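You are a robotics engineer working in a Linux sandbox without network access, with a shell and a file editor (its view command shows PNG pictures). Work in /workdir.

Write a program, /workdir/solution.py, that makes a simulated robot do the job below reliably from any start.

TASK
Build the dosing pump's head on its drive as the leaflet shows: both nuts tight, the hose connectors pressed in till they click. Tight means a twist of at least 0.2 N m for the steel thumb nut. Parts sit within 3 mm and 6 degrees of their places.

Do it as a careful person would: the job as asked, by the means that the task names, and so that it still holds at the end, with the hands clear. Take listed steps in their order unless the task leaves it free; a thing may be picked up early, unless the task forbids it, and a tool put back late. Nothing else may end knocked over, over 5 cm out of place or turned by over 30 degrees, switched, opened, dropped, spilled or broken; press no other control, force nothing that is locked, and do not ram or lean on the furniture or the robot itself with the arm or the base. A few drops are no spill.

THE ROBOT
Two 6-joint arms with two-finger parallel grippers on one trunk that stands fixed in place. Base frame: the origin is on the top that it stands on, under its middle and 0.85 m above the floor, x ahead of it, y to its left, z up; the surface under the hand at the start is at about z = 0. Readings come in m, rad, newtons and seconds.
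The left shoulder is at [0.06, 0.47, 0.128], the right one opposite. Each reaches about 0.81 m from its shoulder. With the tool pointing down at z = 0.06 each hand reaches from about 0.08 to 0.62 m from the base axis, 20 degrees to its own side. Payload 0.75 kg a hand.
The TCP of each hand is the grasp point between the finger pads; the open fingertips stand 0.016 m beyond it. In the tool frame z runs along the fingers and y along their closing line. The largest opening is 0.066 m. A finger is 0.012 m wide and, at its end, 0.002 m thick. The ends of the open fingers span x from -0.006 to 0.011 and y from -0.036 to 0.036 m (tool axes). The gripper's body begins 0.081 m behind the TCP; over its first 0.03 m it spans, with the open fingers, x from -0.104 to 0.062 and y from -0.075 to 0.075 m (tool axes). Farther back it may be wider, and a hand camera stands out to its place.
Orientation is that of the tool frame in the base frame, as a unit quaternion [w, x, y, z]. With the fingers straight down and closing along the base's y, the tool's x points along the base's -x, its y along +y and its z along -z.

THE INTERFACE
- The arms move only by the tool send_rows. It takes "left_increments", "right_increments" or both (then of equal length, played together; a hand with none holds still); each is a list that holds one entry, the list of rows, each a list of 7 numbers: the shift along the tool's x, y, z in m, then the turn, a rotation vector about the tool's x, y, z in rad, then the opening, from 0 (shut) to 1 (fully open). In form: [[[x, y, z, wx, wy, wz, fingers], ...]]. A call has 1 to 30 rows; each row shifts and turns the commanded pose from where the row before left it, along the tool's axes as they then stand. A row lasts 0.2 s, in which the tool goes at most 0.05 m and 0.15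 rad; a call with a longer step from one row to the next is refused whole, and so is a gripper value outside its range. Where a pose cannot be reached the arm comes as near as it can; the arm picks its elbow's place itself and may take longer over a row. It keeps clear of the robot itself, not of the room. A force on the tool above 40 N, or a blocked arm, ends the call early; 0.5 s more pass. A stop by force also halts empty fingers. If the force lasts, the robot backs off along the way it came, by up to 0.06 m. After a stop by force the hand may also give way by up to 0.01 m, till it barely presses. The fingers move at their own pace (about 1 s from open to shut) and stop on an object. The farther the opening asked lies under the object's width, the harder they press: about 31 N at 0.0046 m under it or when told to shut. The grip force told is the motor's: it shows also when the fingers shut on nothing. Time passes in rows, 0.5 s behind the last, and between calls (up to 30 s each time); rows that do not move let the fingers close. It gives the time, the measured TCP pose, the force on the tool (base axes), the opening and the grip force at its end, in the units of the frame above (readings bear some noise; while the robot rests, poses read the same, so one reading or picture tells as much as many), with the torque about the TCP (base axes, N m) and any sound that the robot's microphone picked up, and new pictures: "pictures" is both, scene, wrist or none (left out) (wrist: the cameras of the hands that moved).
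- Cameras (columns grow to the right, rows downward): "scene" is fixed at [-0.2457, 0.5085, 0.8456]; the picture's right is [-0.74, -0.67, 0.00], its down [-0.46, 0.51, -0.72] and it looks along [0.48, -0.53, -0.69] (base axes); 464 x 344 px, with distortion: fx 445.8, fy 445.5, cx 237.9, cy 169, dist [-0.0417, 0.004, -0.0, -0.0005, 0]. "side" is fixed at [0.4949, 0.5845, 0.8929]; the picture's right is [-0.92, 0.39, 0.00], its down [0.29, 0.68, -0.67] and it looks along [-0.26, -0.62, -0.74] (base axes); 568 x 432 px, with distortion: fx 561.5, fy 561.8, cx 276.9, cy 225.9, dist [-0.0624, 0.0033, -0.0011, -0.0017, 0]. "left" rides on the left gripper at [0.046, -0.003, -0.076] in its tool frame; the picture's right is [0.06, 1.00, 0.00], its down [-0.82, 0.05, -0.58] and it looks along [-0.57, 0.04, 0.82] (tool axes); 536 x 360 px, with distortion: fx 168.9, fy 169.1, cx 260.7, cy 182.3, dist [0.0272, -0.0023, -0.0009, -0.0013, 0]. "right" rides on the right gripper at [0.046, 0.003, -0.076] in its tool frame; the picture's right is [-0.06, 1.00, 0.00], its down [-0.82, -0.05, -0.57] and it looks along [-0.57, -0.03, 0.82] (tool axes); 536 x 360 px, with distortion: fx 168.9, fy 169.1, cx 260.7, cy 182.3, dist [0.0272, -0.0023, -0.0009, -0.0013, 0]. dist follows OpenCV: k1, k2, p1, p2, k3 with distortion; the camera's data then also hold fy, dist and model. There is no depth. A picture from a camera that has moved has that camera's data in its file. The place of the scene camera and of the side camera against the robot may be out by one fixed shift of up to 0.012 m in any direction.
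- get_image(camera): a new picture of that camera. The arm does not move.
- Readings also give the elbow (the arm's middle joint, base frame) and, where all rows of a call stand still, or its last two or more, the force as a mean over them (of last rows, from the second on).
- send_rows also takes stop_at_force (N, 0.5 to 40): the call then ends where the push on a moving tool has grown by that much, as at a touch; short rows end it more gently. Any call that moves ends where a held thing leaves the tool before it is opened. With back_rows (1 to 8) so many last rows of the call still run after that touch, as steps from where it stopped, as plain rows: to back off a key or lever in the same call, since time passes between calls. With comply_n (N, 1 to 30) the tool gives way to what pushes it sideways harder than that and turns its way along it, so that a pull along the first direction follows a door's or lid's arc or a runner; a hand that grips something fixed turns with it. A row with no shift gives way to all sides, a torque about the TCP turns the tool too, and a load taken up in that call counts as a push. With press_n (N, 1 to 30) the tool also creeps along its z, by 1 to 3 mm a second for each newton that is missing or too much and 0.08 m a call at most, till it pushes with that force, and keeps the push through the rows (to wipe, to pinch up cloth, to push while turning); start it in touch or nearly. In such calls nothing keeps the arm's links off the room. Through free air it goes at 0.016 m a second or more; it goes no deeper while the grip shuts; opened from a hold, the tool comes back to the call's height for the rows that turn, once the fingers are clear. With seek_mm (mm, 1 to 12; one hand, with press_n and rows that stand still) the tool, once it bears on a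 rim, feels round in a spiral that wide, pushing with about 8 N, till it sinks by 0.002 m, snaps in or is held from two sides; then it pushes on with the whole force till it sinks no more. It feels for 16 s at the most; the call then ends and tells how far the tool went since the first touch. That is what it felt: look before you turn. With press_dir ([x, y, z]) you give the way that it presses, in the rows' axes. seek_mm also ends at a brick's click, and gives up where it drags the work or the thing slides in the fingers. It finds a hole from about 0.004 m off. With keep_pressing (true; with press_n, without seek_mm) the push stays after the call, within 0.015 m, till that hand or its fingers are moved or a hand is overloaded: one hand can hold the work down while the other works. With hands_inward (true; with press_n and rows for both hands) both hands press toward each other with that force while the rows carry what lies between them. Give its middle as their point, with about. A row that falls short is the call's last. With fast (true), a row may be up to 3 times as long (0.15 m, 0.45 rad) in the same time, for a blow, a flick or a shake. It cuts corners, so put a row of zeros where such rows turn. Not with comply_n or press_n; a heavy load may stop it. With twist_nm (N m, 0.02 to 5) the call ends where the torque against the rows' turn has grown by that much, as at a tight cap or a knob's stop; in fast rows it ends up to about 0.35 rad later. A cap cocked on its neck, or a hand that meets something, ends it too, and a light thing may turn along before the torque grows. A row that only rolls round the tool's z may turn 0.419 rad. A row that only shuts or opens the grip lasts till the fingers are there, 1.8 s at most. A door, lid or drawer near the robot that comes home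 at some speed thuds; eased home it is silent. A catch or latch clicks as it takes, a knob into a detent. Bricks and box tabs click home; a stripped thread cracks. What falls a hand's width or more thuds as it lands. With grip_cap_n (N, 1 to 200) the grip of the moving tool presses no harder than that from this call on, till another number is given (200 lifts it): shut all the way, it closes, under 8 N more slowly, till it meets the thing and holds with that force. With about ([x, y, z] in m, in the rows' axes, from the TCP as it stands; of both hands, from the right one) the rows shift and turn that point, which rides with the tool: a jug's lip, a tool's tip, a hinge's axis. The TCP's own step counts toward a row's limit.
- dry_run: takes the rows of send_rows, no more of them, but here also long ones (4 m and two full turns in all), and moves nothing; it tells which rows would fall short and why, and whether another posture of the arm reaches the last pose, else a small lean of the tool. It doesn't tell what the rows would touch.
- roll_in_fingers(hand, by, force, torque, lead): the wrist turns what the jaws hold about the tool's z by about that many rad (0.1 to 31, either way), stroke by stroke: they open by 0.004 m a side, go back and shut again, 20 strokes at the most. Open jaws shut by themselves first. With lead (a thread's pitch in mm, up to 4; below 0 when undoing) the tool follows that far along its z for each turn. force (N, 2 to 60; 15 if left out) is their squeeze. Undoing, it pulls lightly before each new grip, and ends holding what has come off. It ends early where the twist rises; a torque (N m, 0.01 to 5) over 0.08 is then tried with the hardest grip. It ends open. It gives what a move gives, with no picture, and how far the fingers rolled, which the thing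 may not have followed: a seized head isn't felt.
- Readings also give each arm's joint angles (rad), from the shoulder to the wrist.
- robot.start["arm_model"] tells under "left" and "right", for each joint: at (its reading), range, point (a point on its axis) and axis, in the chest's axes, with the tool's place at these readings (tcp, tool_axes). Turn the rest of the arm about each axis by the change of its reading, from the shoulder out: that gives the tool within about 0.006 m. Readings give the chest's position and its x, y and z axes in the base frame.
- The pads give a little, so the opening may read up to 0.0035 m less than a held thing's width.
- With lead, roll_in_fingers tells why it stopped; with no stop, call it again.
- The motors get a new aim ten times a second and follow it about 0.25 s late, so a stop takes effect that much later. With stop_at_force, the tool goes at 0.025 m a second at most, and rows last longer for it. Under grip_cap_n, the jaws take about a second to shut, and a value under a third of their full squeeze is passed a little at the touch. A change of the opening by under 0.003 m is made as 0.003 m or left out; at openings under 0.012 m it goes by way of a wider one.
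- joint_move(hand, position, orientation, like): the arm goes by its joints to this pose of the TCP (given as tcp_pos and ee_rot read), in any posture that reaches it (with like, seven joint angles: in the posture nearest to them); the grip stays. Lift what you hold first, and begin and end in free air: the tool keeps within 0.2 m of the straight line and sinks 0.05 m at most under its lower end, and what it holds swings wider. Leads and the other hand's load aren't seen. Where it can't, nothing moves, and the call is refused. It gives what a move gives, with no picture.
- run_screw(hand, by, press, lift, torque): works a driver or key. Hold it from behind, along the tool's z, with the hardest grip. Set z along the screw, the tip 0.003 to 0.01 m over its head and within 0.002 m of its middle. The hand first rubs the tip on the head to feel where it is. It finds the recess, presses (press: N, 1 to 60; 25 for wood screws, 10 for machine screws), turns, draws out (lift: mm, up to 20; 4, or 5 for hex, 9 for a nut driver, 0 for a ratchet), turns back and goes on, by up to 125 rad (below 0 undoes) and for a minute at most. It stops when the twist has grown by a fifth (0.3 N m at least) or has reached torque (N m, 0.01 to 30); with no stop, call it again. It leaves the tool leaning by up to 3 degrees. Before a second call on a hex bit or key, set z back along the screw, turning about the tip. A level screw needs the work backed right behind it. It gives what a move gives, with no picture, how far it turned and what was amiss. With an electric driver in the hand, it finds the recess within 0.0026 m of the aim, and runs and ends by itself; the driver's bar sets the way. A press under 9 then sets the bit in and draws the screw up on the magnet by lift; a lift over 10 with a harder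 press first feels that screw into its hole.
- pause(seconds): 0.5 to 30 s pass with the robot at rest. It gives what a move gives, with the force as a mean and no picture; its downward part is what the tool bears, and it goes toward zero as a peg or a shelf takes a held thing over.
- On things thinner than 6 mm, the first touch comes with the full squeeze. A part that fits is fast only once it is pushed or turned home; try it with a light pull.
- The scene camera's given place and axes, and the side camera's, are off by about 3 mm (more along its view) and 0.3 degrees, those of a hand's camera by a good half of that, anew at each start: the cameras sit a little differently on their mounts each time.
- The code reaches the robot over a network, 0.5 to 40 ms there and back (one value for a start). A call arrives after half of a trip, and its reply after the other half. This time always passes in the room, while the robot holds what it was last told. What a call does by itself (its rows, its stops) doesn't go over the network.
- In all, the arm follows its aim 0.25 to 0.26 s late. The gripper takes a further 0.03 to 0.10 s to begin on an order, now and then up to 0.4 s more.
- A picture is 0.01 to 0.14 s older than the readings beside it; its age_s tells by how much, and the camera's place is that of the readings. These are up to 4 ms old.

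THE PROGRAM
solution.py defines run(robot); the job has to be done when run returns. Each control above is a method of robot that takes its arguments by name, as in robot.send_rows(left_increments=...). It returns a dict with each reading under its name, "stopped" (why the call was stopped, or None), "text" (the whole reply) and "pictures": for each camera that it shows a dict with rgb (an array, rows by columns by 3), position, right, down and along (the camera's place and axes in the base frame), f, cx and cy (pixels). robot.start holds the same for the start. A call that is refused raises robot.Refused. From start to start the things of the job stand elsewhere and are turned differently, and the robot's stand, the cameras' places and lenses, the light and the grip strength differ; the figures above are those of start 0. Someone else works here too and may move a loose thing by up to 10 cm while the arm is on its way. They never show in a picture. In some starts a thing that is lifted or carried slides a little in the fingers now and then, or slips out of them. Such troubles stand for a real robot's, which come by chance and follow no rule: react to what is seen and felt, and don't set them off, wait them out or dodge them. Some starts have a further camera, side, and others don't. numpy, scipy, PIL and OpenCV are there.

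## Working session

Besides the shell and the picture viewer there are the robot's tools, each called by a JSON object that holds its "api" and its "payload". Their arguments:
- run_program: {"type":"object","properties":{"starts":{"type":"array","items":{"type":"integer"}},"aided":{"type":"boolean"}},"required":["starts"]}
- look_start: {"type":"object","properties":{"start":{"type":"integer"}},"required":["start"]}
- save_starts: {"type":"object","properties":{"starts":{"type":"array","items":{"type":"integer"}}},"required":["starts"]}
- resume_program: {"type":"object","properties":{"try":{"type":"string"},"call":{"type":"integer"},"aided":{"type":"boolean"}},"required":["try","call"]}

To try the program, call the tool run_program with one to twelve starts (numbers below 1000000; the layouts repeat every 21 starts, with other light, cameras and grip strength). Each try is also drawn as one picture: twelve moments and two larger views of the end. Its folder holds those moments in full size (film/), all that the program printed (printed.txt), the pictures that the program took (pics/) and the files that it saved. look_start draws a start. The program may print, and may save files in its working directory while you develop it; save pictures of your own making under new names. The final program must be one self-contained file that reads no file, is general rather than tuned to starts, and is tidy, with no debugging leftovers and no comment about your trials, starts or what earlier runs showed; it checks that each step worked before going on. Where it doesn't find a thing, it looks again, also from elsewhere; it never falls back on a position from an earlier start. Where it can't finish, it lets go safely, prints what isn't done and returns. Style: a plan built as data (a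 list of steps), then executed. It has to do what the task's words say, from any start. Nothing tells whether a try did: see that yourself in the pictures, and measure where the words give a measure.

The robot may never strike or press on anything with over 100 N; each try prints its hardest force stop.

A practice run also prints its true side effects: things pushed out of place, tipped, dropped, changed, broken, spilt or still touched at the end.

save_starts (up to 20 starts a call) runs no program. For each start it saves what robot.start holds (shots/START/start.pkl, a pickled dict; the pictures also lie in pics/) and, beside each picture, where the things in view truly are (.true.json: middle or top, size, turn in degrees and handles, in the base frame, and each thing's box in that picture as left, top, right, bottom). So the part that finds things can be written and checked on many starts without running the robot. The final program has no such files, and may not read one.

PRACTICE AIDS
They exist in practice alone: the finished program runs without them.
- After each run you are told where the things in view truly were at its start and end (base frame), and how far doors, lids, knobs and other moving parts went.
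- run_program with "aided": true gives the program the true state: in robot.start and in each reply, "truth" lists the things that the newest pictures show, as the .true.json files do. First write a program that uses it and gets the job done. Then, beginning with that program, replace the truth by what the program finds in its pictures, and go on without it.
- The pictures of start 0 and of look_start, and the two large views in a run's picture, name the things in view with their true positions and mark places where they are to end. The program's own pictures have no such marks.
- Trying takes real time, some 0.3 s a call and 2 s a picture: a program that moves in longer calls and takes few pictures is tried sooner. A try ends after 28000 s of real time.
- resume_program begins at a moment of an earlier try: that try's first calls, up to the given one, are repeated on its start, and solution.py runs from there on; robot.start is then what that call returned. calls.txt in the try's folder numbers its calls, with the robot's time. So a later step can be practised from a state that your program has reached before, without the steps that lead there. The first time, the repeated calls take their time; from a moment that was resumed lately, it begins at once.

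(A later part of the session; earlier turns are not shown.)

```bash
cd /workdir && cat s/70_job.py
```

```text
# ---------------------------------------------------------------------------------- the plan

@dataclass(frozen=True)
class Step:
    name: str
    action: str             # 'fit', 'tighten' or 'press'
    kind: str
    place: tuple            # of the part's origin when the step is done
    yaws: tuple = ANY_YAW   # that the part may have there, in degrees
    depth: float = 0.0      # as for a seat
    drop: float = 0.0
    lean: float = STEEPEST
    on_rotor: bool = False  # whether the place turns with the rotor


QUARTERS = (0, 90, 180, 270)
PLAN = [
    Step('rotor on the shaft', 'fit', 'rotor', (0, 0, 75.4), QUARTERS, depth=38, on_rotor=True),
    *(Step(f'roller {n} on its pin', 'fit', 'roller', (*pin, 88.3), depth=25.2, drop=14, lean=32 * DEG, on_rotor=True)
      for n, pin in enumerate(PINS, 1)),
    Step('disc on the pins', 'fit', 'disc', (0, 0, 101.2), QUARTERS, depth=12.2, on_rotor=True),
    Step('cassette on the studs', 'fit', 'cassette', (0, 0, DRIVE_TOP), (0,), depth=56),
    Step('cover on the studs', 'fit', 'cover', (0, 0, 109), (0, 180), depth=17),
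    *(step for n, stud in enumerate(STUDS, 1) for step in (
        Step(f'nut {n} on its stud', 'fit', 'nut', (*stud, 129.3), depth=4.7, lean=17 * DEG),
        Step(f'nut {n} tight', 'tighten', 'nut', (*stud, 122.7), depth=11.3))),
    *(Step(f'connector {n} pressed in', 'press', 'connector', (*port, 117.3), depth=10, lean=8 * DEG)
      for n, port in enumerate(PORTS, 1)),
]

# Where each hand looks over the table from: x, y and the tool's pitch in degrees.
SURVEY = {'left': [(20, 195, 0), (105, 215, 0), (-80, 195, 0), (-90, 80, 0), (-165, 230, -20)],
          'right': [(20, -175, 0), (-90, -25, 0), (15, -5, 0), (90, -15, 0), (110, -160, 0), (90, -300, 0),
                    (-30, -320, 0), (-90, -200, 0), (-175, -220, -25), (-170, -90, -25)]}
PARKED = {'left': pose((330, 440, 270), facing(0)), 'right': pose((330, -440, 270), facing(0))}     # base frame
# The tops of mounted parts, on which a part that has slipped may come to lie.
TOPS = {'rotor': 79.8, 'disc': 105.6, 'cassette': 109.0, 'cover': 115.0}

# Where a part is aimed beside the seat's middle, tap by tap, until it goes in.
AIMS = [(0, 0), (0, 0), (.7, 0), (-.7, 0), (0, .7), (0, -.7), (1, 1), (-1, -1), (1, -1), (-1, 1),
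        (1.8, 0), (-1.8, 0), (0, 1.8), (0, -1.8)]
# How a part may have slid in the fingers: how far down, how far along the pads, and how far it has turned.
SLIDES = [(0, 0, 0), (3, 0, 0), (7, 0, 0), (-3, 0, 0), (0, 3, 0), (0, -3, 0), (1, 0, .2), (1, 0, -.2)]
HOME = 2.2          # a part that is no higher over its place than this is all the way down
TIGHT = .2          # the least twist of a tight nut, in N m
STROKE = 2.85       # how far the wrist rolls either way
FREE_STROKES = 6    # that a nut takes at least before it bears on the cover
NUT_OPENING = 42    # leaves room for the fingers to go round the nut
SETBACKS = 12       # how often steps may fail before the job is given up


@dataclass
class Load:
    """A part in the fingers."""
    arm: Arm
    part: Part
    handle: Handle
    hold: np.ndarray        # the part's pose in the tool frame
    source: np.ndarray      # the tool's pose when it was gripped
    aloft: bool = False     # whether it would fall if it were let go


class Job:
    def __init__(self, robot):
        self.robot = robot
        self.calibration = Calibration(robot.start)
        self.arms = {hand: Arm(robot, hand, self.calibration) for hand in HANDS}
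        self.leaflet = pose((140, 50, 0), LEANING_BACK)     # until it has been seen
        self.loose, self.refuted, self.shunned, self.clicked, self.done = [], [], [], [], []
        self.drive, self.rotor_yaw, self.load, self.stances = np.eye(4), 0.0, None, []
        self.surveys, self.surveyed, self.unchecked = 0, False, []

    # What is where

    @property
    def to_do(self):
        return [step for step in PLAN if step not in self.done]

    def home(self, step):
        return self.drive @ pose(R=turn(self.rotor_yaw * step.on_rotor * Z)) @ pose(step.place)

    def mounted(self, on_rotor=(False, True)):
        """The parts that are in their final places."""
        return [(SHAPES[step.kind], self.home(step)) for step in self.done
                if step.on_rotor in on_rotor and step is final(step)]

    @property
    def head(self):
        return Group([(DRIVE, self.drive)] + self.mounted([False]))

    @property
    def landmarks(self):
        return Group(FIXTURES.bodies + [(DRIVE, self.drive)] + self.mounted())

    def seat(self, step):
        holder = Group(self.mounted([True])) if step.on_rotor and self.done else self.head
        return Seat(turned_poses(step.kind, self.home(step), step.yaws), step.depth, step.drop, step.lean, holder)

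    def bodies(self, but=None):
        return [(ROOM, self.calibration.base), (TABLE, np.eye(4))] + self.blockers(but)

    def blockers(self, but=None):
        loose = [part.body for part in self.loose if part is not but]
        return self.landmarks.bodies + [(LEAFLET, self.leaflet)] + loose

    # Seeing

    def offset_of(self, group, views, play, turn_play):
        """Fits the move, within some play, that takes bodies from where they are taken to be to where they are seen."""
        shapes = [shape for shape, _ in group.bodies]
        blockers = [body for body in self.blockers() if body[0] not in shapes]
        prior = spread([play, play, .3], [.002, .002, turn_play])
        reaches = [r for r in (13, 9, 6) if r < 2 * play] + [4, 2.5, 1.5]
        pivot = apply(group.bodies[0][1], shapes[0].skin.mean(0))
        fit = fit_shape(group, np.eye(4), views, prior, reaches, blockers, pivot)
        self.note = f'holder {fit.score:.2f}/{fit.count} {fit.T[:3, 3].round(1)} {heading(fit.T[:3, 0]) / DEG:.1f}'  #D
        return fit

    def look(self, arm, holder=None, shot=None):
        """A view from the hand's camera; with a holder, places in it count from where that really is."""
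        if self.load:
            self.load.part.T = arm.tool @ self.load.hold
        shot, blockers = shot or arm.shoot(), [part.body for part in self.loose]
        view = self.calibration.locate(shot, self.landmarks, blockers, bool(self.load), learn=not self.load)
        self.note = ''  #D
        if holder and (offset := self.offset_of(holder, [view], 1.5, .03)).firm:
            view.anchor(offset.T)
        view.note = self.note  #D
        return view

    def look_at_head(self, arm, step):
        """A view of the head from the empty hand, which also shows whether the drive has been pushed."""
        shot = arm.shoot()
        self.follow_drive([shot], step)
        return self.look(arm, self.head, shot)

    def follow_drive(self, shots, step):
        """The drive stands loose: notes where it is now, and tells how far it has been pushed."""
        heads = self.head, Group(self.head.bodies + [(SHAPES[step.kind], self.home(step))])
        views = [self.calibration.locate(shot, FIXTURES, heads[1].bodies, learn=False) for shot in shots]
        views = nearest(views, self.drive, 5)
        offset = max((self.offset_of(head, views, 4, .05) for head in heads), key=lambda fit: fit.merit)
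        if not offset.firm and len(views) > 1:
            offset = find_drive(heads, views[:3])
        if not offset.firm:
            raise Failed('the drive is not where it was')
        moved = offset.T @ self.drive
        dbg('   drive', *[view.score for view in views], f'{offset.score:.2f}/{offset.count}', moved[:2, 3], heading(moved[:3, 0]) / DEG)  #D
        way = length(twist_to(self.drive, moved) * [1, 1, 0, 0, 0, 50])
        if way > .8 and any(view.located for view in views):
            self.drive = pose((*moved[:2, 3], 0), turn(heading(moved[:3, 0]) * Z))
        return way

    def follow_rotor(self, view):
        """The rotor has some play on its shaft: notes how it is turned."""
        offset = self.offset_of(Group(self.mounted([True])), [view], .5, .05)
        if offset.firm:
            self.rotor_yaw += heading(offset.T[:3, 0])
        dbg('rotor', self.note, self.rotor_yaw / DEG)  #D

    def set_up(self):
        """Finds the station, and each camera's true place on its hand."""
        for camera in ('scene', 'side', 'scene'):
            if camera in self.robot.start['pictures']:
                fit = find_station(self.robot.get_image(camera=camera)['pictures'][camera])
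                if fit.score > SEEN:
                    break
        else:
            raise Failed('the drive is nowhere to be seen')
        self.calibration.set_station(fit.T[:3, 3], heading(fit.T[:3, 0]))
        self.unchecked = [hand for hand in HANDS
                          if not self.calibration.check_mount(hand, self.robot.start['pictures'][hand])]
        dbg('station', fit.score, fit.T[:3, 3], self.unchecked)  #D

    def survey(self):
        """Looks over the whole table, each time from other angles, and notes what is where."""
        shots, yaw = [], (0, .3, -.3)[self.surveys % 3]
        self.surveys += 1
        for hand, places in SURVEY.items():
            arm = self.arms[hand]
            for x, y, pitch in places:
                goal = pose((x, y, 200), facing(yaw, pitch * DEG))
                if arm.solve(goal) is not None:
                    self.travel(arm, goal, FULL_OPENING)
                    shots.append(arm.shoot())
                    if hand in self.unchecked and self.calibration.check_mount(hand, shots[-1].picture):
                        self.unchecked.remove(hand)
        step, self.loose = self.to_do[0], []
        if self.surveys > 1:
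            with suppress(Failed):
                self.follow_drive(shots, step)
        for _ in range(3):
            for hand in HANDS:
                self.calibration.settle([shot for shot in shots if shot.hand == hand], self.landmarks)
            if self.follow_drive(shots, step) < 1.5:
                break
        maybe = SHAPES[step.kind], self.home(step)
        views = [self.calibration.locate(shot, self.landmarks, [maybe], learn=False) for shot in shots]
        dbg('survey', *[view.score for view in views], self.unchecked)  #D
        leaflet = find_leaflet(views[::2])
        dbg('leaflet', leaflet.score, leaflet.count, leaflet.T[:3, 3])  #D
        if leaflet.score > SEEN:
            self.leaflet = leaflet.T
        self.review(step, views)
        self.find_loose([view for view in views if view.located])
        self.surveyed = True
        truth(self)  #D

    def review(self, step, views):
        """Notes what has become of a step that may have been broken off."""
        part = self.seated(step, views)
        if step.action == 'tighten':
            if not part:
                self.done.remove(PLAN[PLAN.index(step) - 1])
        elif part and self.is_home(part, step):
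            self.done.append(step)
        elif part:
            self.loose.append(part)

    def find_loose(self, views):
        """Finds the parts that are still needed: in the block's holes, on the table, on the drive or the block."""
        def missing(parts):
            kinds = [step.kind for step in self.to_do if step.action != 'tighten']
            for kind in (part.kind for part in parts if part.merit > SURE):
                if kind in kinds:
                    kinds.remove(kind)
            return kinds

        if 'connector' in missing(self.loose):
            self.loose += filter(None, (self.standing('connector', seat, views, seat.poses[0][2, 3])
                                        for seat in stops('connector', False)))
        wanted = missing(self.loose)
        found = find_parts(views, wanted, WORK_AREA, self.blockers(), self.refuted)
        floors = [(self.drive[:2, 3], 85, z) for z in [DRIVE_TOP] + [TOPS[s.kind] for s in self.done if s.kind in TOPS]]
        for middle, size, z in floors + [(np.mean(BLOCK_HOLES, 0), 55, BLOCK_TOP)]:
            area = middle - size, middle + size
            found += find_parts(views, missing(self.loose + found), area, self.blockers(), self.refuted, z)
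        for part in sorted(found, key=lambda part: -part.merit):
            if part.kind in wanted:
                wanted.remove(part.kind)
                self.loose.append(part)

    def standing(self, kind, seat, views, height):
        """The part that stands on the seat, whether down at the height that it should have or not; or None."""
        fits = [fit_shape(SHAPES[kind], shifted(seat.poses[0], z * Z), nearest(views, seat.poses[0], 4),
                          spread([.8, .8, 3], [.02, .02, .05]), (4, 2.5, 1.5), self.blockers())
                for z in np.arange(0, seat.depth + 2, 4)]
        fit = max(fits, key=lambda fit: fit.score + .05 * (fit.T[2, 3] - height < HOME))
        dbg('on seat', kind, *[f'{f.score:.2f}/{f.count}@{f.T[2, 3]:.1f}' for f in fits[:5]], fit.T[:3, 3], angle(fit.T[:3, 2], Z) / DEG)  #D
        part = Part(kind, fit.T)
        return part if fit.score > SEEN and fit.count > 15 and seat.holds(part) else None

    def seated(self, step, views):
        """The step's part, if it is on its seat. A roller is known by its hiding the blue rotor round the pin."""
        if step.kind != 'roller':
            return self.standing(step.kind, self.seat(final(step)), views, step.place[2])
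        around = np.arange(16) * np.pi / 8
        ring = apply(self.home(step), np.c_[5.5 * np.cos(around), 5.5 * np.sin(around), np.full(16, -7.5)])
        blue = np.concatenate([view.tints(ring, 'blue')[view.shows(ring, self.blockers())]
                               for view in nearest(views, self.home(step), 4)])
        dbg('on pin', len(blue), (blue > .38).mean())  #D
        return Part(step.kind, self.home(step)) if len(blue) > 2 and (blue > .38).mean() < .2 else None

    def is_home(self, part, step):
        """Whether a part that is on its seat is all the way down. A connector tells that by its click."""
        if step.action == 'press':
            return step in self.clicked
        return part.place[2] - step.place[2] < HOME and part.tilt < 5 * DEG

    def refit(self, part, view, play):
        """Fits a loose part anew, given play mm of doubt about its place; tells whether it was seen."""
        tilt = .04 if part.tilt > .05 else .015
        others = LOOKALIKES.get(part.kind, []) * (play > 2 and (part.kind != 'connector' or part.lying))
        fits = [fit_shape(part.shape, T, [view], spread([play, play, .6], [tilt, tilt, play / 30]),
                          [r for r in (10, 6) if r < 3 * play] + [4, 2.5, 1.5], self.blockers(part))
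                for T in [part.T] + [part.T @ other for other in others]]
        fit = max(fits, key=lambda fit: fit.score + .1 * (fit is fits[0]))
        dbg('   refit', view.score, *[f'{f.score:.2f}/{f.count}' for f in fits], twist_to(part.T, fit.T)[:3], twist_to(part.T, fit.T)[3:] / DEG)  #D
        if fit.seen:
            part.T = fit.T
        return fit.seen

    def see_load(self, holder=None, first=False):
        """Finds where the held part is now; it may have slid down in the fingers, or turned between them."""
< truncated lines 287-346 >
...       arm, handle, expected = transfer.arm, transfer.handle, part.T
        grip = part.T @ transfer.grip
        self.travel(arm, shifted(grip, -APPROACH * grip[:3, 2]), handle.opening)
        view = self.look(arm)
        if not self.refit(part, view, 4):
            self.refuted.append(Part(part.kind, part.T))
            self.search_near(part, view)
            return False
        if part.kind in ROUND:
            part.T = pose(part.place, swing(expected[:3, 2], part.T[:3, 2]) @ expected[:3, :3])
        change = twist_to(expected, part.T)
        if length(change[:3]) > 8 or length(change[3:]) > 15 * DEG:
            return False
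        back = 0
        for _ in range(6):
            arm.go(nudged(arm.tool, twist_to(view.tool, part.T @ transfer.grip @ pose(-back * Z))), 15)
            view = self.look(arm)
            self.refit(part, view, 1)
            miss = (inverse(view.tool) @ part.T @ transfer.grip)[:3, 3]
            dbg('   grip miss', miss, arm.reading('force')[2], true_of(self, part, part.T))  #D
            if length(miss * [.7, .5, 1]) < 1.2:
                break
            back = 8 * (not back and miss[2] > 2 and arm.reading('force')[2] > 9)     # a finger stands on something
        if length(miss) > 6:
            raise Failed(f'the hand does not get to the {part.kind}')
        arm.set_fingers(0)
        dbg('   gripped', arm.opening, arm.reading('grasp_force'))  #D
        hold = inverse(view.tool) @ part.T
        hold[1, 3] -= apply(hold, np.array(handle.centre, float))[1]        # the fingers centre what they grip
        self.load = Load(arm, part, handle, hold, arm.tool)
        if not -2.5 < arm.opening + 1 - handle.width < 2.5 + handle.skew / 3:
            self.refuted.append(Part(part.kind, part.T))
            raise Failed(f'the fingers did not close on the {part.kind}')
        return True

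    def search_near(self, part, view):
        """Looks round the place where the part was expected."""
        area = part.place[:2] - 110, part.place[:2] + 110
        found = find_parts([view], [part.kind], area, self.blockers(part), [])
        if not found or found[0].merit < SURE:
            raise Failed(f'the {part.kind} is not where it was')
        part.T = found[0].T

    def lift(self):
        """Lifts the gripped part clear of what is round it."""
        arm, height = self.load.arm, self.load.part.place[2]
        self.load.aloft = True
        arm.go(shifted(arm.tool, (max(STUD_TOP + 14 - height, 30) if height > 60 else 30) * Z), 15)
        self.see_load(first=True)

    def shift(self, transfer):
        """Lays a part that is gripped askew on its stop, and looks how it has come to lie."""
        arm, part, put = transfer.arm, self.load.part, transfer.goal @ transfer.grip
        self.load.aloft = True
        arm.go(shifted(arm.tool, 30 * Z), 15)
        self.travel(arm, shifted(put, HOVER * Z), then=shifted(put, 10 * Z))
        arm.go(nudged(arm.tool, twist_to(self.look(arm).tool, put)), 5, touching=True)
        self.let_go(arm, transfer.handle.opening)
        part.T = transfer.goal
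        self.search_near(part, self.look(arm))

    def line_up(self, goal, holder):
        """Brings the held part to the goal pose in free air."""
        arm, part = self.load.arm, self.load.part
        for _ in range(3):
            lowest = arm.line(self.tool_for(shifted(goal, -7 * Z)))[-1]
            if (room := clearances(arm, lowest, arm.opening, self.bodies(part)).min()) < 0: dbg('   room', room)  #D
            if clearances(arm, lowest, arm.opening, self.bodies(part)).min() < -3:
                raise Failed(f'the {part.kind} has shifted in the fingers so that the hand has no room')
            arm.go(self.tool_for(goal), 10)
            self.see_load(holder)
            miss = twist_to(arm.tool, self.tool_for(goal))
            if length((goal - part.T)[:2, 3]) < .8 and length(miss[3:]) < 1.5 * DEG:
                break

    def lower(self, goal, holder, speed):
        """Lets the held part down toward the goal, and tells how far above it the part stays."""
        self.load.arm.go(self.tool_for(goal), speed, touching=True)
        self.see_load(holder)
        return self.load.part.place[2] - goal[2, 3]

    def enter(self, transfer):
        """Carries the held part over its seat and taps until it goes in."""
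        seat, goal = transfer.seat, transfer.goal
        over = shifted(goal, (seat.depth + HOVER) * Z) @ transfer.grip
        self.travel(transfer.arm, over, then=shifted(over, (12 - HOVER) * Z))
        self.see_load(seat.holder)
        for aim in AIMS:
            mouth = shifted(goal, (*aim, seat.depth))
            self.line_up(shifted(mouth, 4 * Z), seat.holder)
            if not seat.depth:
                return
            sunk = 7 - self.lower(shifted(mouth, -7 * Z), seat.holder, 4)
            dbg('   tap', aim, 'sunk', sunk, 'off', (self.load.part.T - goal)[:2, 3], transfer.arm.reading('force'))  #D
            if sunk > min(3, 2 + seat.depth / 25) and seat.holds(self.load.part):
                return
            transfer.arm.go(shifted(transfer.arm.tool, 9 * Z), 10)
            self.see_load(seat.holder)
        raise Failed(f'the {self.load.part.kind} does not go onto its seat')

    def let_down(self, transfer):
        """Lets the held part down the rest of its way, or till it bears on something just short of that."""
        seat = transfer.seat
        for beyond in (0, 2, 5, 8):
            above = self.lower(shifted(transfer.goal, (seat.drop - beyond) * Z), seat.holder, 10) - beyond
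            if above < 1.5 or above < 5 and (beyond == 8 or transfer.arm.reading('force')[2] > 10):
                return
        raise Failed(f'the {self.load.part.kind} sticks on its way down')

    def press_home(self, transfer):
        """Presses the held connector down, harder and harder, until it clicks."""
        arm, part, correction = transfer.arm, self.load.part, np.zeros(3)
        self.load.aloft = False
        for force in (6, 12, 17, 21, 24, 27, 30, 33):
            arm.press(self.tool_for(pose(np.r_[transfer.goal[:2, 3], part.place[2]] + correction)), force)
            dbg('   press', force, extra(arm.reply), arm.reading('force'))  #D
            if 'snap' in arm.reply['text'] or 'click' in arm.reply['text']:
                return
            self.see_load(transfer.seat.holder)
            correction[:2] -= .6 * (part.T - transfer.goal)[:2, 3]
        if part.place[2] > transfer.goal[2, 3] + 1:
            raise Failed('the connector does not click')

    def let_go(self, arm, opening):
        """Takes the push off what is held, opens the fingers and draws them up."""
        self.load = None
        if arm.reading('force')[2] > 10:
            arm.press(arm.tool, 0)
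        arm.asked_opening = opening
        arm.press(arm.tool, 0)
        arm.go(shifted(arm.tool, 40 * Z), 15)

    # The steps

    def mount(self, step):
        """Takes a part of the step's kind to its seat, by way of stops if one grip won't do."""
        for _ in range(10):
            seat = self.seat(step)
            part, route = self.choose(step.kind, seat)
            transfer = route[0]
            dbg('== route', step.name, part.place, [(t.arm.hand, round(t.cost, 1), t.goal[:3, 3].round().tolist(), round(angle((t.goal @ t.grip)[:3, 2], -Z) / DEG)) for t in route], 'dry', DRY[0])  #D
            self.stances = [part.T @ transfer.grip, transfer.goal @ transfer.grip]
            if not self.take(part, transfer):
                continue
            if transfer.handle.skew:
                self.shift(transfer)
                continue
            pressing = transfer.seat is seat and step.action == 'press'
            if not (pressing and seat.holds(part)):
                self.lift()
                self.enter(transfer)
            if pressing:
                self.press_home(transfer)
                self.clicked.append(step)
            else:
                self.let_down(transfer)
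            self.let_go(transfer.arm, transfer.handle.opening)
            view = self.look(transfer.arm, self.head if transfer.seat is seat else transfer.seat.holder)
            if transfer.seat is seat:
                self.loose.remove(part)
                return self.check(step, view)
            upright = swing(part.T[:3, 2], transfer.goal[:3, 2]) @ part.T[:3, :3]
            part.T = pose(np.r_[part.place[:2], transfer.goal[2, 3]], upright)
            self.refit(part, view, 2)
        raise Failed(f'the {step.kind} could not be brought to its seat')

    def check(self, step, view):
        """Ticks the step off if the view shows its part in its place."""
        part = self.seated(step, [view])
        if not (part and self.is_home(part, step)):
            raise Failed(f'the {step.kind} does not sit in its place')
        self.done.append(step)
        if step.on_rotor:
            self.follow_rotor(view)

    def choose(self, kind, seat):
        """The loose part of this kind that is easiest to bring to the seat, with its route."""
        best = None, None
        for part in sorted((part for part in self.loose if part.kind == kind),
                           key=lambda part: (part.merit < SURE, part.place[2] < 60, abs(np.sin(part.tilt)))):
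            if best[0] and part.merit < SURE:
                break
            route = Planner(self.arms.values(), self.bodies(part), self.shunned).route(part, seat)
            if route_cost(route) < route_cost(best[1]):
                best = part, route
            if route_cost(route) < EASY + HANDLING:
                break
        if not best[0]:
            raise Failed(f'no {kind} was found that a hand can bring to its seat')
        return best

    def tighten(self, step):
        """Screws a nut down in long strokes, then wrings it in short ones until it takes the full twist."""
        arm, bearing, twists = self.arms['right'], False, []
        self.travel(arm, shifted(self.nut_grip(arm, step, -STROKE), APPROACH * Z), NUT_OPENING)
        for stroke in range(20):
            self.grip_nut(arm, step)
            if bearing:
                twists.append(self.wring(arm))
                bearing = twists[-1] > TIGHT / 2
            else:
                arm.roll(STROKE - arm.spin, .4 if stroke < FREE_STROKES else .21, twist_nm=.7 * TIGHT)
                bearing = bool(arm.reply['stopped'])
            dbg('   stroke', stroke, arm.spin, arm.opening, arm.reading('wrist_torque'), arm.reading('force'), bearing)  #D
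            self.let_go(arm, NUT_OPENING)
            if is_tight(twists):
                return self.check(step, self.look_at_head(arm, step))
            if not bearing or arm.spin > STROKE - .5:
                arm.roll(-STROKE - arm.spin, .4)
        raise Failed('the nut does not get tight')

    def nut_grip(self, arm, step, spin):
        return arm.rolled(pose(self.home(step)[:3, 3] + 14.8 * Z, facing(0)), spin)

    def grip_nut(self, arm, step):
        """Brings the hand down on the nut's middle, grips it and leans on it lightly, so that the thread takes."""
        spin = np.clip(arm.spin, -STROKE, STROKE)
        for moves_left in range(5, -1, -1):
            view = self.look_at_head(arm, step)
            miss = twist_to(view.tool, self.nut_grip(arm, step, spin))
            dbg('   centre', view.score, view.note, miss[:3], self.drive[:2, 3], heading(self.drive[:3, 0]) / DEG)  #D
            if not moves_left or length(miss[:2]) < 1.3 and abs(miss[2]) < 1.8:
                break
            arm.go(nudged(arm.tool, miss), 15)
        arm.set_fingers(0)
        if abs(arm.opening + 1 - HANDLES['nut'].width) > 2.5:
            raise Failed('the fingers did not close on the nut')
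        arm.press(arm.tool, 3)

    def wring(self, arm):
        """Turns the gripped nut on a little, and tells the twist that it holds against that."""
        twists = []
        while len(twists) < 3 and (len(twists) < 2 or arm.opening > HANDLES['nut'].width - 2):
            arm.roll(.14, .04)
            twists.append(-np.array(arm.reading('wrist_torque')) @ arm.tool[:3, 2])
        dbg('   wring', *twists, arm.lag[5])  #D
        return np.mean(twists[-2:])

    def put_back(self, load):
        """Takes a part that is held aloft back to where it was picked up."""
        arm = load.arm
        if length((arm.tool - load.source)[:2, 3]) > 15:
            with suppress(Failed):
                if load.part.place[2] < STUD_TOP + 14:
                    self.lift()
            if arm.opening > 4:
                self.travel(arm, shifted(load.source, APPROACH * Z))
        if arm.opening > 4:
            arm.go(load.source, 10, touching=True)

    def recover(self):
        """After a setback: puts back what is held aloft, and draws the hands up."""
        self.shunned, self.stances = self.shunned + self.stances, []
        for _ in range(3):
            with suppress(Failed):
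                if self.load and self.load.aloft and self.load.arm.opening > 4:
                    self.put_back(self.load)
                break
        self.load = None
        for arm in self.arms.values():
            with suppress(Failed):
                if arm.tool[2, 3] < 190:
                    self.let_go(arm, arm.asked_opening or arm.opening + 10)
                if arm.tool[2, 3] < 100:
                    arm.go(shifted(arm.tool, 40 * Z), 15)

    def work(self):
        self.set_up()
        setbacks = 0
        while self.to_do:
            step = self.to_do[0]
            try:
                if self.surveyed:
                    (self.tighten if step.action == 'tighten' else self.mount)(step)
                    self.stances = []
                    print('done:', step.name)
                else:
                    self.survey()
                checkpoint(self)  #D
            except Failed as setback:
                print('setback:', setback)
                setbacks, self.surveyed = setbacks + 1, False
                self.recover()
                if setbacks > SETBACKS:
                    raise


def final(step):
    """The last step that deals with the same part."""
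    return [other for other in PLAN if (other.kind, other.place[:2]) == (step.kind, step.place[:2])][-1]


def nearest(views, T, count):
    return sorted(views, key=lambda view: length(view.eye - T[:3, 3]))[:count]


def is_tight(twists):
    """The joint's friction reads as twist too, so it takes two wrings well over the mark, or many just over it."""
    return sum(twist > 1.3 * TIGHT for twist in twists) >= 2 or len(twists) >= 5 and np.mean(twists[-3:]) > 1.1 * TIGHT


def run(robot):
    job = Job(robot)
    try:
        job.work()
    except Failed as reason:
        print('given up:', reason)
    for step in job.to_do:
        print('not done:', step.name)
    for arm in job.arms.values():
        with suppress(Failed):
            job.park(arm)
```

```bash
cd /workdir && sed -n 282,350p s/70_job.py
```

```text
            part.T = fit.T
        return fit.seen

    def see_load(self, holder=None, first=False):
        """Finds where the held part is now; it may have slid down in the fingers, or turned between them."""
        load, part = self.load, self.load.part
        if load.arm.opening < load.handle.width - 4:
            raise Failed(f'the {part.kind} slipped out of the fingers')
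        view = self.look(load.arm, holder)
        axes, centre = np.kron(np.eye(2), view.tool[:3, :3]), np.array(load.handle.centre, float)
        start, blockers = view.tool @ load.hold, self.blockers(part)

        def fit_within(prior, down=0, along=0, pitch=0):
            slide = np.r_[along * view.tool[:3, 0] - down * Z, pitch * view.tool[:3, 1]]
            guess = nudged(start @ pose(centre), slide) @ pose(-centre)
            return fit_shape(part.shape, start, [view], prior, (5, 3, 2, 1.5), blockers, centre, guess)

        fit = fit_within(axes @ spread([1.2, .5, .8], [.03, .05, .04]) @ axes.T)
        change = axes.T @ twist_to(start @ pose(centre), fit.T @ pose(centre))
        displaced = length(change[[0, 2]]) > 1.3 or abs(change[4]) > 4 * DEG
        dbg('   load', view.score, getattr(view, 'note', ''), f'fit {fit.score:.2f}/{fit.count}', change[:3], change[3:] / DEG, 'at', fit.T[:3, 3], true_of(self, part, fit.T))  #D
        if displaced or fit.score < .55:
            prior = axes @ spread([2, .7, 1], [.04, .25, .05]) @ axes.T + spread([0, 0, 6], [0] * 3)
            slid = max((fit_within(prior, *slide) for slide in SLIDES), key=lambda fit: fit.score)
            e = axes.T @ twist_to(start @ pose(centre), slid.T @ pose(centre)); dbg(f'     slid {slid.score:.2f}', e[:3], round(e[4] / DEG), true_of(self, part, slid.T))  #D
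            if slid.seen and slid.score > fit.score + (-.02 if displaced else .12):
                fit, first = slid, True
        if fit.score < .25:
            raise Failed(f'the {part.kind} does not lie in the fingers as it should')
        if first:
            load.hold = inverse(view.tool) @ fit.T
        part.T = fit.T

    # Moving

    def travel(self, arm, goal, opening=None, then=None):
        """Takes the tool to the goal through free air, with the other arm out of the way."""
        self.park(*(other for other in self.arms.values() if other is not arm))
        self._travel(arm, goal, opening, then)

    def _travel(self, arm, goal, opening=None, then=None):
        q = arm.solve(goal, margin=.03)
        if q is None:
            raise Failed('a pose is out of reach')
        held = self.load.part if self.load and self.load.arm is arm else None
        load = apply(self.load.hold, held.shape.skin) if held else np.zeros((0, 3))
        path = plan_travel(arm, q, opening or arm.opening, self.bodies(held), load)
        arm.follow(path + ([] if then is None else arm.line(then, 15, q)), opening)

    def park(self, *arms):
        for arm in arms:
            goal = self.calibration.base @ PARKED[arm.hand]
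            if length((goal - arm.tool)[:3, 3]) > 40:
                self._travel(arm, goal)

    def tool_for(self, goal):
        """The pose of the tool that gives the held part the goal pose; a round part may stay turned as it is."""
        part = self.load.part
        if part.kind in ROUND:
            goal = pose(goal[:3, 3], swing(part.T[:3, 2], goal[:3, 2]) @ part.T[:3, :3])
        return goal @ inverse(part.T) @ self.load.arm.tool

    def take(self, part, transfer):
        """Grips the part. Returns False, with empty fingers, if it turns out to lie otherwise."""
        arm, handle, expected = transfer.arm, transfer.handle, part.T
        grip = part.T @ transfer.grip
        self.travel(arm, shifted(grip, -APPROACH * grip[:3, 2]), handle.opening)
        view = self.look(arm)
        if not self.refit(part, view, 4):
```

```bash
cd /workdir && cat s/50_arm.py s/65_find.py
```

```text
# ------------------------------------------------------------------------------------ motion

ROW_SHIFT, ROW_TURN = 45.0, 0.135      # what a row covers at full speed
FRICTION = np.array([3.7, 9.6, 8.0, 3.3, 3.9, 3.7]) * 1e-3      # lag at which a joint begins to turn
WAIST_LIMIT = 1.34                     # turned farther inward, the arm would meet the robot's body
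FOLDED = 2.2                           # with the elbow bent farther, the hand may meet the arm's foot
STIFFNESS = np.array([45, 265, 230, 40, 60, 7]) * 1e3           # N mm per rad of lag
DRY = [0]  #D


def top_speed(q):
    """The longest row. As the elbow straightens, the joints' drag reads as an ever greater force on the tool."""
    return ROW_SHIFT * np.clip((q[2] - .4) / .8, .25, 1)


def row(twist, T):
    """The six numbers of a row that moves a tool with the pose T by the twist."""
    return np.r_[twist[:3] @ T[:3, :3] / 1000, twist[3:] @ T[:3, :3]].tolist()


class Arm:
    """One arm. Its joints rest short of their aims by friction and weight: the lag. Each move
    adds the lag that is to be expected, and corrects that figure by where the joints came to rest."""

    def __init__(self, robot, hand, calibration):
        self.robot, self.hand, self.calibration = robot, hand, calibration
        self.chain = calibration.chains[hand]
        self.handedness = np.sign(self.chain.axes[5] @ self.chain.home[:3, 2])
        self.reply = robot.start
        self.lag = self._play(self.q)[0]
        self.asked_opening = min(self.opening, FULL_OPENING)

    def reading(self, name):
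        return self.reply[f'{self.hand}_{name}']

    @property
    def q(self):
        return np.array(self.reading('joint angles'))[JOINTS]

    @property
    def opening(self):
        return 1000 * self.reading('opening')

    @property
    def grip(self):
        """The last number of a row."""
        return float(np.clip(self.asked_opening / FULL_OPENING, 0, 1))

    @property
    def tool(self):
        return self.tool_at(self.q)

    def tool_at(self, q):
        return self.calibration.links(self.hand, q)[0]

    def solve(self, goal, near=None, margin=.1):
        """Joint readings that reach the goal with some margin left in every joint, or None."""
        q = self.calibration.readings(self.hand, goal, near)
        if q is None or (q < self.chain.limits[:, 0] + margin).any() or (q > self.chain.limits[:, 1] - margin).any():
            return None
        return q if q[0] < WAIST_LIMIT - .17 * margin and q[2] > .28 + margin and q[4] > .1 + margin else None

    def _play(self, q):
        """The middle and the half width of the band in which each joint's lag lies."""
        lever = self.chain.levers(q)
        middle = np.array([0, 1 - 40 * lever[1], -8.3, -100 * lever[3], -90 * lever[4], 0]) * 1e-3
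        return middle, FRICTION + np.array([0, .03 * (lever[1] - .35), 0, 0, 0, 0])

    def stays_clear(self, path):
        """Asks the robot whether the arm stays clear of itself along the path, with a little to spare."""
        if max(q[2] for q in path) < FOLDED:
            return True
        postures = [self.q + self.lag] + [q + [0, 0, .03, 0, 0, 0] for q in path[::-int(np.ceil(len(path) / 30))][::-1]]
        poses = [self.chain.forward(q)[0] for q in postures]
        rows = [[*row(twist_to(a, b), a), self.grip] for a, b in zip(poses, poses[1:])]
        DRY[0] += 1  #D
        try:
            return 'fall short' not in self.robot.dry_run(**{self.hand + '_increments': [rows]})['text']
        except self.robot.Refused:
            return True

    def line(self, goal, speed=ROW_SHIFT, start=None):
        """The joint readings, row by row, of a straight move."""
        q = self.q if start is None else start
        T, path = self.tool_at(q), []
        twist = twist_to(T, goal)
        count = int(np.ceil(max(length(twist[:3]) / min(speed, top_speed(q)), length(twist[3:]) / ROW_TURN, 1)))
        for share in np.arange(1, count + 1) / count:
            q = self.calibration.readings(self.hand, nudged(T, share * twist), q)
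            if q is None:
                raise Failed('a pose is out of reach')
            path.append(q)
        return path

    def sweep(self, goal, start):
        """The joint readings, row by row, of a move on which the joints turn together."""
        postures = np.linspace(start, goal, 9)
        poses = [self.chain.forward(q)[0] for q in postures]
        twists = [twist_to(a, b) for a, b in zip(poses, poses[1:])]
        rows = np.cumsum([0] + [max(length(twist[:3]) / top_speed((a + b) / 2), length(twist[3:]) / ROW_TURN, 1e-6)
                                for twist, a, b in zip(twists, postures, postures[1:])])
        marks = np.linspace(0, rows[-1], int(np.ceil(rows[-1])) + 1)[1:]
        return [start + share * (goal - start) for share in np.interp(marks, rows, np.linspace(0, 1, 9))]

    def follow(self, path, opening=None, touching=False):
        """Runs along the path and comes gently to rest; touching says that something may hold it up."""
        if opening is not None:
            self.asked_opening = opening
        last = path[-1] - ([self.q] + path)[-2]
        if abs(last).max() > .02:
            path = path[:-1] + [path[-1] - .4 * last, path[-1] - .1 * last, path[-1]]
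        else:
            path = path + path[-1:]
        start = q = self.q
        middle, band = self._play(q)
        side = np.clip((self.lag - middle) / band, -1, 1)
        aims = [q + self.lag]
        for goal in path:
            side = np.clip(side + (goal - q) / 5e-4, -1, 1)
            middle, band = self._play(goal)
            aims.append(goal + middle + side * band)
            q = goal
        rows = self._rows([self.chain.forward(aim)[0] for aim in aims])
        for first in range(0, len(rows), 30):
            self.send(rows[first:first + 30])
        self.lag = aims[-1] - self.q
        if not touching:
            if self.reading('force')[2] > 27:
                raise Failed(f'the {self.hand} hand has come down on something')
            slid = (abs(self.q - start) > 4e-3) & (abs(side) == 1)
            usual = np.where(slid, middle + side * band, np.clip(self.lag, middle - band, middle + band))
            self.lag += .7 * (usual - self.lag)

    def _rows(self, aims):
        rows = []
        for a, b in zip(aims, aims[1:]):
            twist = twist_to(a, b)
            count = int(np.ceil(max(length(twist[:3]) / 49.5, length(twist[3:]) / .149, 1)))
            rows += [row(twist / count, nudged(a, share * twist)) for share in np.arange(count) / count]
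        return rows

    def send(self, rows, **options):
        rows = [[*map(float, move), self.grip] for move in rows]
        try:
            self.reply = self.robot.send_rows(**{self.hand + '_increments': [rows]}, pictures='none', **options)
        except self.robot.Refused as refusal:
            raise Failed(f'a move of the {self.hand} arm was refused ({refusal})') from refusal
        if self.reply['stopped'] or 'out of reach' in self.reply['text']:
            self.lag = np.zeros(6)
            if not (options and 'torque' in str(self.reply['stopped'])):
                raise Failed(f'the {self.hand} arm was stopped ({self.reply["stopped"] or "out of reach"})')

    def go(self, goal, speed=ROW_SHIFT, **options):
        self.follow(self.line(goal, speed), **options)

    def press(self, goal, force):
        """Aims the joints so that the fingertips, if they are held up at the goal, push straight down."""
        q = self.line(goal)[-1]
        T, axes, points = self.chain.forward(q)
        torques = -force * joint_twists(axes, points, T[:3, 3] + 15 * T[:3, 2])[2]
        aims = np.linspace(self.q + self.lag, q + self._play(q)[0] + torques / STIFFNESS, 4 if force > 3 else 2)
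        self.send(self._rows([self.chain.forward(aim)[0] for aim in aims]) + [[0] * 6] * 2 * (force > 3))
        self.lag = aims[-1] - self.q

    @property
    def spin(self):
        """How far the wrist is rolled about the tool's z."""
        return self.handedness * self.q[5]

    def rolled(self, goal, spin):
        """The goal pose, turned about the tool's z until the wrist has this spin."""
        q = self.calibration.readings(self.hand, goal)
        if q is None:
            raise Failed('a pose is out of reach')
        return self.tool_at(np.r_[q[:5], self.handedness * spin])

    def roll(self, by, step, **options):
        """Rolls the wrist alone about the tool's z, in 28 rows at most, and tells how far it went."""
        start = self.q
        amount = by + np.sign(by) * FRICTION[5] - self.handedness * self.lag[5]
        count = max(int(np.ceil(abs(amount) / step)), 1)
        self.send([[0, 0, 0, 0, 0, amount / count]] * min(count, 28) + [[0] * 6] * 2, **options)
        if not self.reply['stopped']:
            self.lag += start - self.q
            self.lag[5] += self.handedness * amount * min(28 / count, 1)
        return self.handedness * (self.q[5] - start[5])

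    def set_fingers(self, opening):
        self.asked_opening = opening
        self.send([[0] * 6])

    def shoot(self):
        return Shot(self.hand, self.robot.get_image(camera=self.hand)['pictures'][self.hand], self.q, self.opening)


# ------------------------------------------------------------------------------------ search

def peaks(score, size, count):
    """Rows and columns of the highest local maxima."""
    rows, columns = np.nonzero((score == maximum_filter(score, size)) & (score > 0))
    order = np.argsort(-score[rows, columns])[:count]
    return rows[order], columns[order]


def find_station(picture):
    """The station's pose in the base frame, from a fixed camera: its drive is a bright square on a dark board."""
    view = View(picture, stated_pose(picture))
    grid = np.stack(np.meshgrid(np.arange(0, 700, 5.), np.arange(-500, 500, 5.), [DRIVE_TOP]), -1)[:, :, 0]
    light = view.colours(view.project(grid))[..., :3].mean(2)
    rows, columns = peaks(cv2.blur(light, (27, 27)) - cv2.blur(light, (55, 55)), 15, 6)
    fits = [fit_shape(STATION, pose((x + 5, y, 0), turn(yaw * Z)), [view], spread([20, 20, 4], [.004, .004, .1]),
                      (12, 8, 5, 3, 2))
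            for x, y, _ in grid[rows, columns] for yaw in (0, -.12, .12)]
    return max(fits, key=lambda fit: fit.score * min(fit.count, 120))


def find_drive(heads, views):
    """Fits the drive with any of the heads on it, wherever it has been pushed to; the nearest places come first."""
    steps, prior, fits = range(-108, 109, 12), spread([12, 12, .3], [.002, .002, .15]), []
    for (x, y, yaw), head in product(sorted(product(steps, steps, range(-30, 31, 10)), key=length), heads):
        fits.append(fit_shape(head, pose((x, y, 0), turn(yaw * DEG * Z)), views, prior, (13, 9, 6, 4, 2)))
        if fits[-1].firm and fits[-1].score > SURE:
            break
    return max(fits, key=lambda fit: fit.merit)


def find_leaflet(views):
    """The pose of the leaflet, which leans back behind the board."""
    fits = [fit_shape(LEAFLET, pose((x, y, 0), LEANING_BACK), views, spread([20, 20, 2], [.01, .03, .04]), (12, 8, 5, 3))
            for x, y in product(range(115, 240, 30), range(-40, 160, 40))]
    return max(fits, key=lambda fit: fit.merit)


@dataclass(frozen=True)
class Rest:
    """A way in which a kind of part can lie."""
    tilt: float         # of its axis, in degrees
    height: float       # of its origin over what it lies on
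    yaws: range         # that look different, in degrees

    def axes(self, yaw):
        return turn(yaw * DEG * Z) @ turn(self.tilt * DEG * Y)


RESTS = {'cassette': [Rest(0, 0, range(0, 360, 5))],
         'cover': [Rest(0, 0, range(0, 180, 6))],
         'rotor': [Rest(0, 4.4, range(0, 90, 15))],
         'disc': [Rest(0, 4.4, range(0, 90, 15))],
         'connector': [Rest(90, 6.8, range(0, 360, 15))],
         'roller': [Rest(0, 8.5, range(1)), Rest(90, 8, range(0, 180, 20))],
         'nut': [Rest(0, 8, range(1)), Rest(180, 8, range(1)), Rest(90, 12.6, range(0, 360, 20)),
                 Rest(37, 10.5, range(0, 360, 30))]}
LEVELS = {'cassette': 42, 'cover': 11, 'rotor': 11, 'disc': 11, 'connector': 11, 'roller': 16, 'nut': 16}
# Turns of a part after which it looks much the same from afar.
LOOKALIKES = {'nut': [OTHER_END, shifted(OTHER_END, 4 * Z)], 'connector': [shifted(OTHER_END, -4 * Z)],
              **dict.fromkeys(('rotor', 'disc'), [pose(R=turn(yaw * DEG * Z)) for yaw in (-22, 22, 45)])}
WORK_AREA = (-330, -460), (220, 420)


class EdgeMap:
    """The edges on one level as seen from above, each spot taken from the view that is nearest to it."""
    STEP = 1.5

    def __init__(self, views, z, area, blockers):
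        xs, ys = (np.arange(a, b, self.STEP) for a, b in zip(*area))
        self.grid = np.stack(np.meshgrid(xs, ys, [z]), -1)[:, :, 0]
        self.slope, self.answers = np.zeros((2, len(ys), len(xs), 4), np.float32), {}
        nearest, coarse = np.full((len(ys), len(xs)), 450.0), self.grid[1::3, 1::3]
        for view in views:
            shown = view.shows(coarse.reshape(-1, 3), blockers).reshape(coarse.shape[:2])
            shown = cv2.resize(shown.astype(np.uint8), (len(xs), len(ys)), interpolation=cv2.INTER_NEAREST) > 0
            distance = np.linalg.norm(self.grid - view.eye, axis=2)
            better = shown & (distance < nearest)
            image = cv2.GaussianBlur(view.colours(view.project(self.grid)), (0, 0), .6)
            self.slope[:, better] = np.array(np.gradient(image, axis=(1, 0)))[:, better]
            nearest[better] = distance[better]

    def answer(self, cue, direction):
        """How well each spot fits an edge with this cue whose outer side lies that way (in 16ths of a turn)."""
        if (cue, direction) not in self.answers:
            c, s = np.cos(direction * np.pi / 8), np.sin(direction * np.pi / 8)
            fall, stray = -c * self.slope[0] - s * self.slope[1], s * self.slope[0] - c * self.slope[1]
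            if cue == CUE['any']:
                fall, stray = (np.sqrt((slope[..., :3] ** 2).mean(2)) for slope in (fall, stray))
            else:
                fall, stray = fall @ CUE_WEIGHTS[cue], abs(stray @ CUE_WEIGHTS[cue])
            strength = np.clip((fall - 1.2 * stray - 1) / 4, 0, 1).astype(np.float32)
            self.answers[cue, direction] = np.pad(cv2.dilate(strength, np.ones((2, 2))), 70)
        return self.answers[cue, direction]

    def outlines(self, kind, count):
        """The poses at which the part's outline fits best, with heights that count from what it lies on."""
        shape, (rows, columns), found = SHAPES[kind], self.grid.shape[:2], []
        for rest in RESTS[kind]:
            scores = np.zeros((len(rest.yaws), rows, columns), np.float32)
            for score, yaw in zip(scores, rest.yaws):
                R = rest.axes(yaw)
                eye = (55 + shape.bounds[1][2]) * R[2]
                points, _, out, cues = shape.contour(eye)
                shown = ~shape.hides(points, eye, -.6)
                for point, way, cue in zip(points[shown] @ R.T, out[shown] @ R.T, cues[shown]):
                    i, j = 70 + np.round(point[:2] / self.STEP).astype(int)
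                    score += self.answer(cue, round(heading(way) * 8 / np.pi) % 16)[j:j + rows, i:i + columns]
            for row, column in zip(*peaks(cv2.GaussianBlur(scores.max(0), (0, 0), .8), 11, count)):
                R = rest.axes(rest.yaws[scores[:, row, column].argmax()])
                found.append(pose((*self.grid[row, column, :2], rest.height), R))
        return found

    def blobs(self, count):
        """Places where edges crowd together, as on a small part whose outline is faint."""
        busy = cv2.GaussianBlur(np.clip(np.sqrt((self.slope[..., :3] ** 2).mean((0, 3))) - 1, 0, 3), (0, 0), 6)
        (xx, xy), (_, yy) = (np.gradient(slope, axis=(1, 0)) for slope in np.gradient(busy, axis=(1, 0)))
        return self.grid[peaks(-xx - yy - np.hypot(xx - yy, 2 * xy), 15, count)]


def resting_poses(shape, T):
    """How a part can lie that would have the pose T on the bare table: level, or leaning on the board's edge."""
    grounds = {ground(T[:3, 3] + shift) for shift in (4 * X, -4 * X, 4 * Y, -4 * Y)}
    points, poses = apply(T, shape.skin), [shifted(T, z * Z) for z in sorted(grounds)]
    if any(ground(point) == BOARD_TOP for point in points):
        for out, edge in ((X, BOARD_HIGH[0]), (Y, BOARD_HIGH[1]), (-X, BOARD_LOW[0]), (-Y, BOARD_LOW[1])):
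            hinge = edge * abs(out) + BOARD_TOP * Z
            overhang = ((points - hinge) @ out).max()
            if overhang > 16 and (T[:3, 3] - hinge) @ out > -8:
                tip = turn(np.arcsin(BOARD_TOP / overhang) * np.cross(Z, out))
                tipped = pose(hinge, tip) @ shifted(T, BOARD_TOP * Z - hinge)
                poses.append(pose((*T[:2, 3], tipped[2, 3]), tipped[:3, :3]))
    return poses


def fit_resting(kind, T, views, blockers):
    """Fits a part that lies near T to the nearest views that show it."""
    shape = SHAPES[kind]
    views = sorted(views, key=lambda view: length(view.eye - T[:3, 3]))
    views = list(islice((view for view in views if view.shows(apply(T, shape.skin) + 3 * Z, blockers).mean() > .6), 3))
    leaning = .02 < angle(T[:3, 2], Z) % (np.pi / 2) < np.pi / 2 - .02
    prior = spread([4, 4, 1.5 if leaning else .6], [.06 if leaning else .015] * 2, .15)
    distance = min([length(view.eye - T[:3, 3]) for view in views], default=1)
    return fit_shape(shape, T, views, prior, [r for r in (9, 6) if r * distance < 1200] + [4, 3, 2, 1.5], blockers)


def find_parts(views, wanted, area, fixed, refuted, floor=0.0):
    """The likeliest loose parts of the wanted kinds, on the table and the board or else on a higher floor.

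    Fixed bodies may hide them; at refuted parts nothing was to be had.
    """
    def merit(fit):
        doubts = sum(part.kind == kind and length(part.place - fit.T[:3, 3]) < 15 for part in refuted)
        return fit.score * min(fit.count / 80, 1) ** .3 * (fit.count > 15) - .15 * doubts

    def best_apart(fits):
        taken = []
        for fit in sorted(fits, key=merit, reverse=True):
            others = blockers + [(SHAPES[kind], other.T) for other in taken]
            core = apply(fit.T, np.array([HANDLES[kind].centre], float))
            if merit(fit) > .4 and all(shape.distance(apply(inverse(T), core)) > 2 for shape, T in others):
                taken.append(fit)
        return taken[:count]

    def fitted(starts):
        return [fit_resting(kind, T, views, blockers) for T in starts]

    parts = []
    for kind in [kind for kind in RESTS if kind in wanted]:
        count, blockers = wanted.count(kind), fixed + [part.body for part in parts]
        edges = EdgeMap(views, LEVELS[kind] + (floor or BOARD_TOP / 2), area, blockers)
        fits = best_apart(fitted(start for T in edges.outlines(kind, 4 + 2 * count)
                                 for start in ([shifted(T, floor * Z)] if floor else resting_poses(SHAPES[kind], T))))
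        sure = [fit.T[:3, 3] for fit in fits if merit(fit) > SURE + .06]
        if kind in ROUND and len(sure) < count:
            spots = [spot for spot in edges.blobs(5 if floor else 12 + count)
                     if all(length((spot - place)[:2]) > 20 for place in sure)]
            fits = best_apart(fits + fitted(pose((*spot[:2], (floor or ground(spot)) + rest.height), rest.axes(yaw))
                                            for spot in spots for rest in RESTS[kind] for yaw in rest.yaws[::2]))
        fits = best_apart(fits + fitted(fit.T @ other for fit in fits for other in LOOKALIKES.get(kind, ())))
        parts += [Part(kind, fit.T, merit(fit)) for fit in fits]
        dbg('found', floor, kind, *[f'{merit(f):.2f}@{f.T[:3, 3].round().astype(int).tolist()}/{angle(f.T[:3, 2], Z) / DEG:.0f}' for f in fits])  #D
    return parts
```

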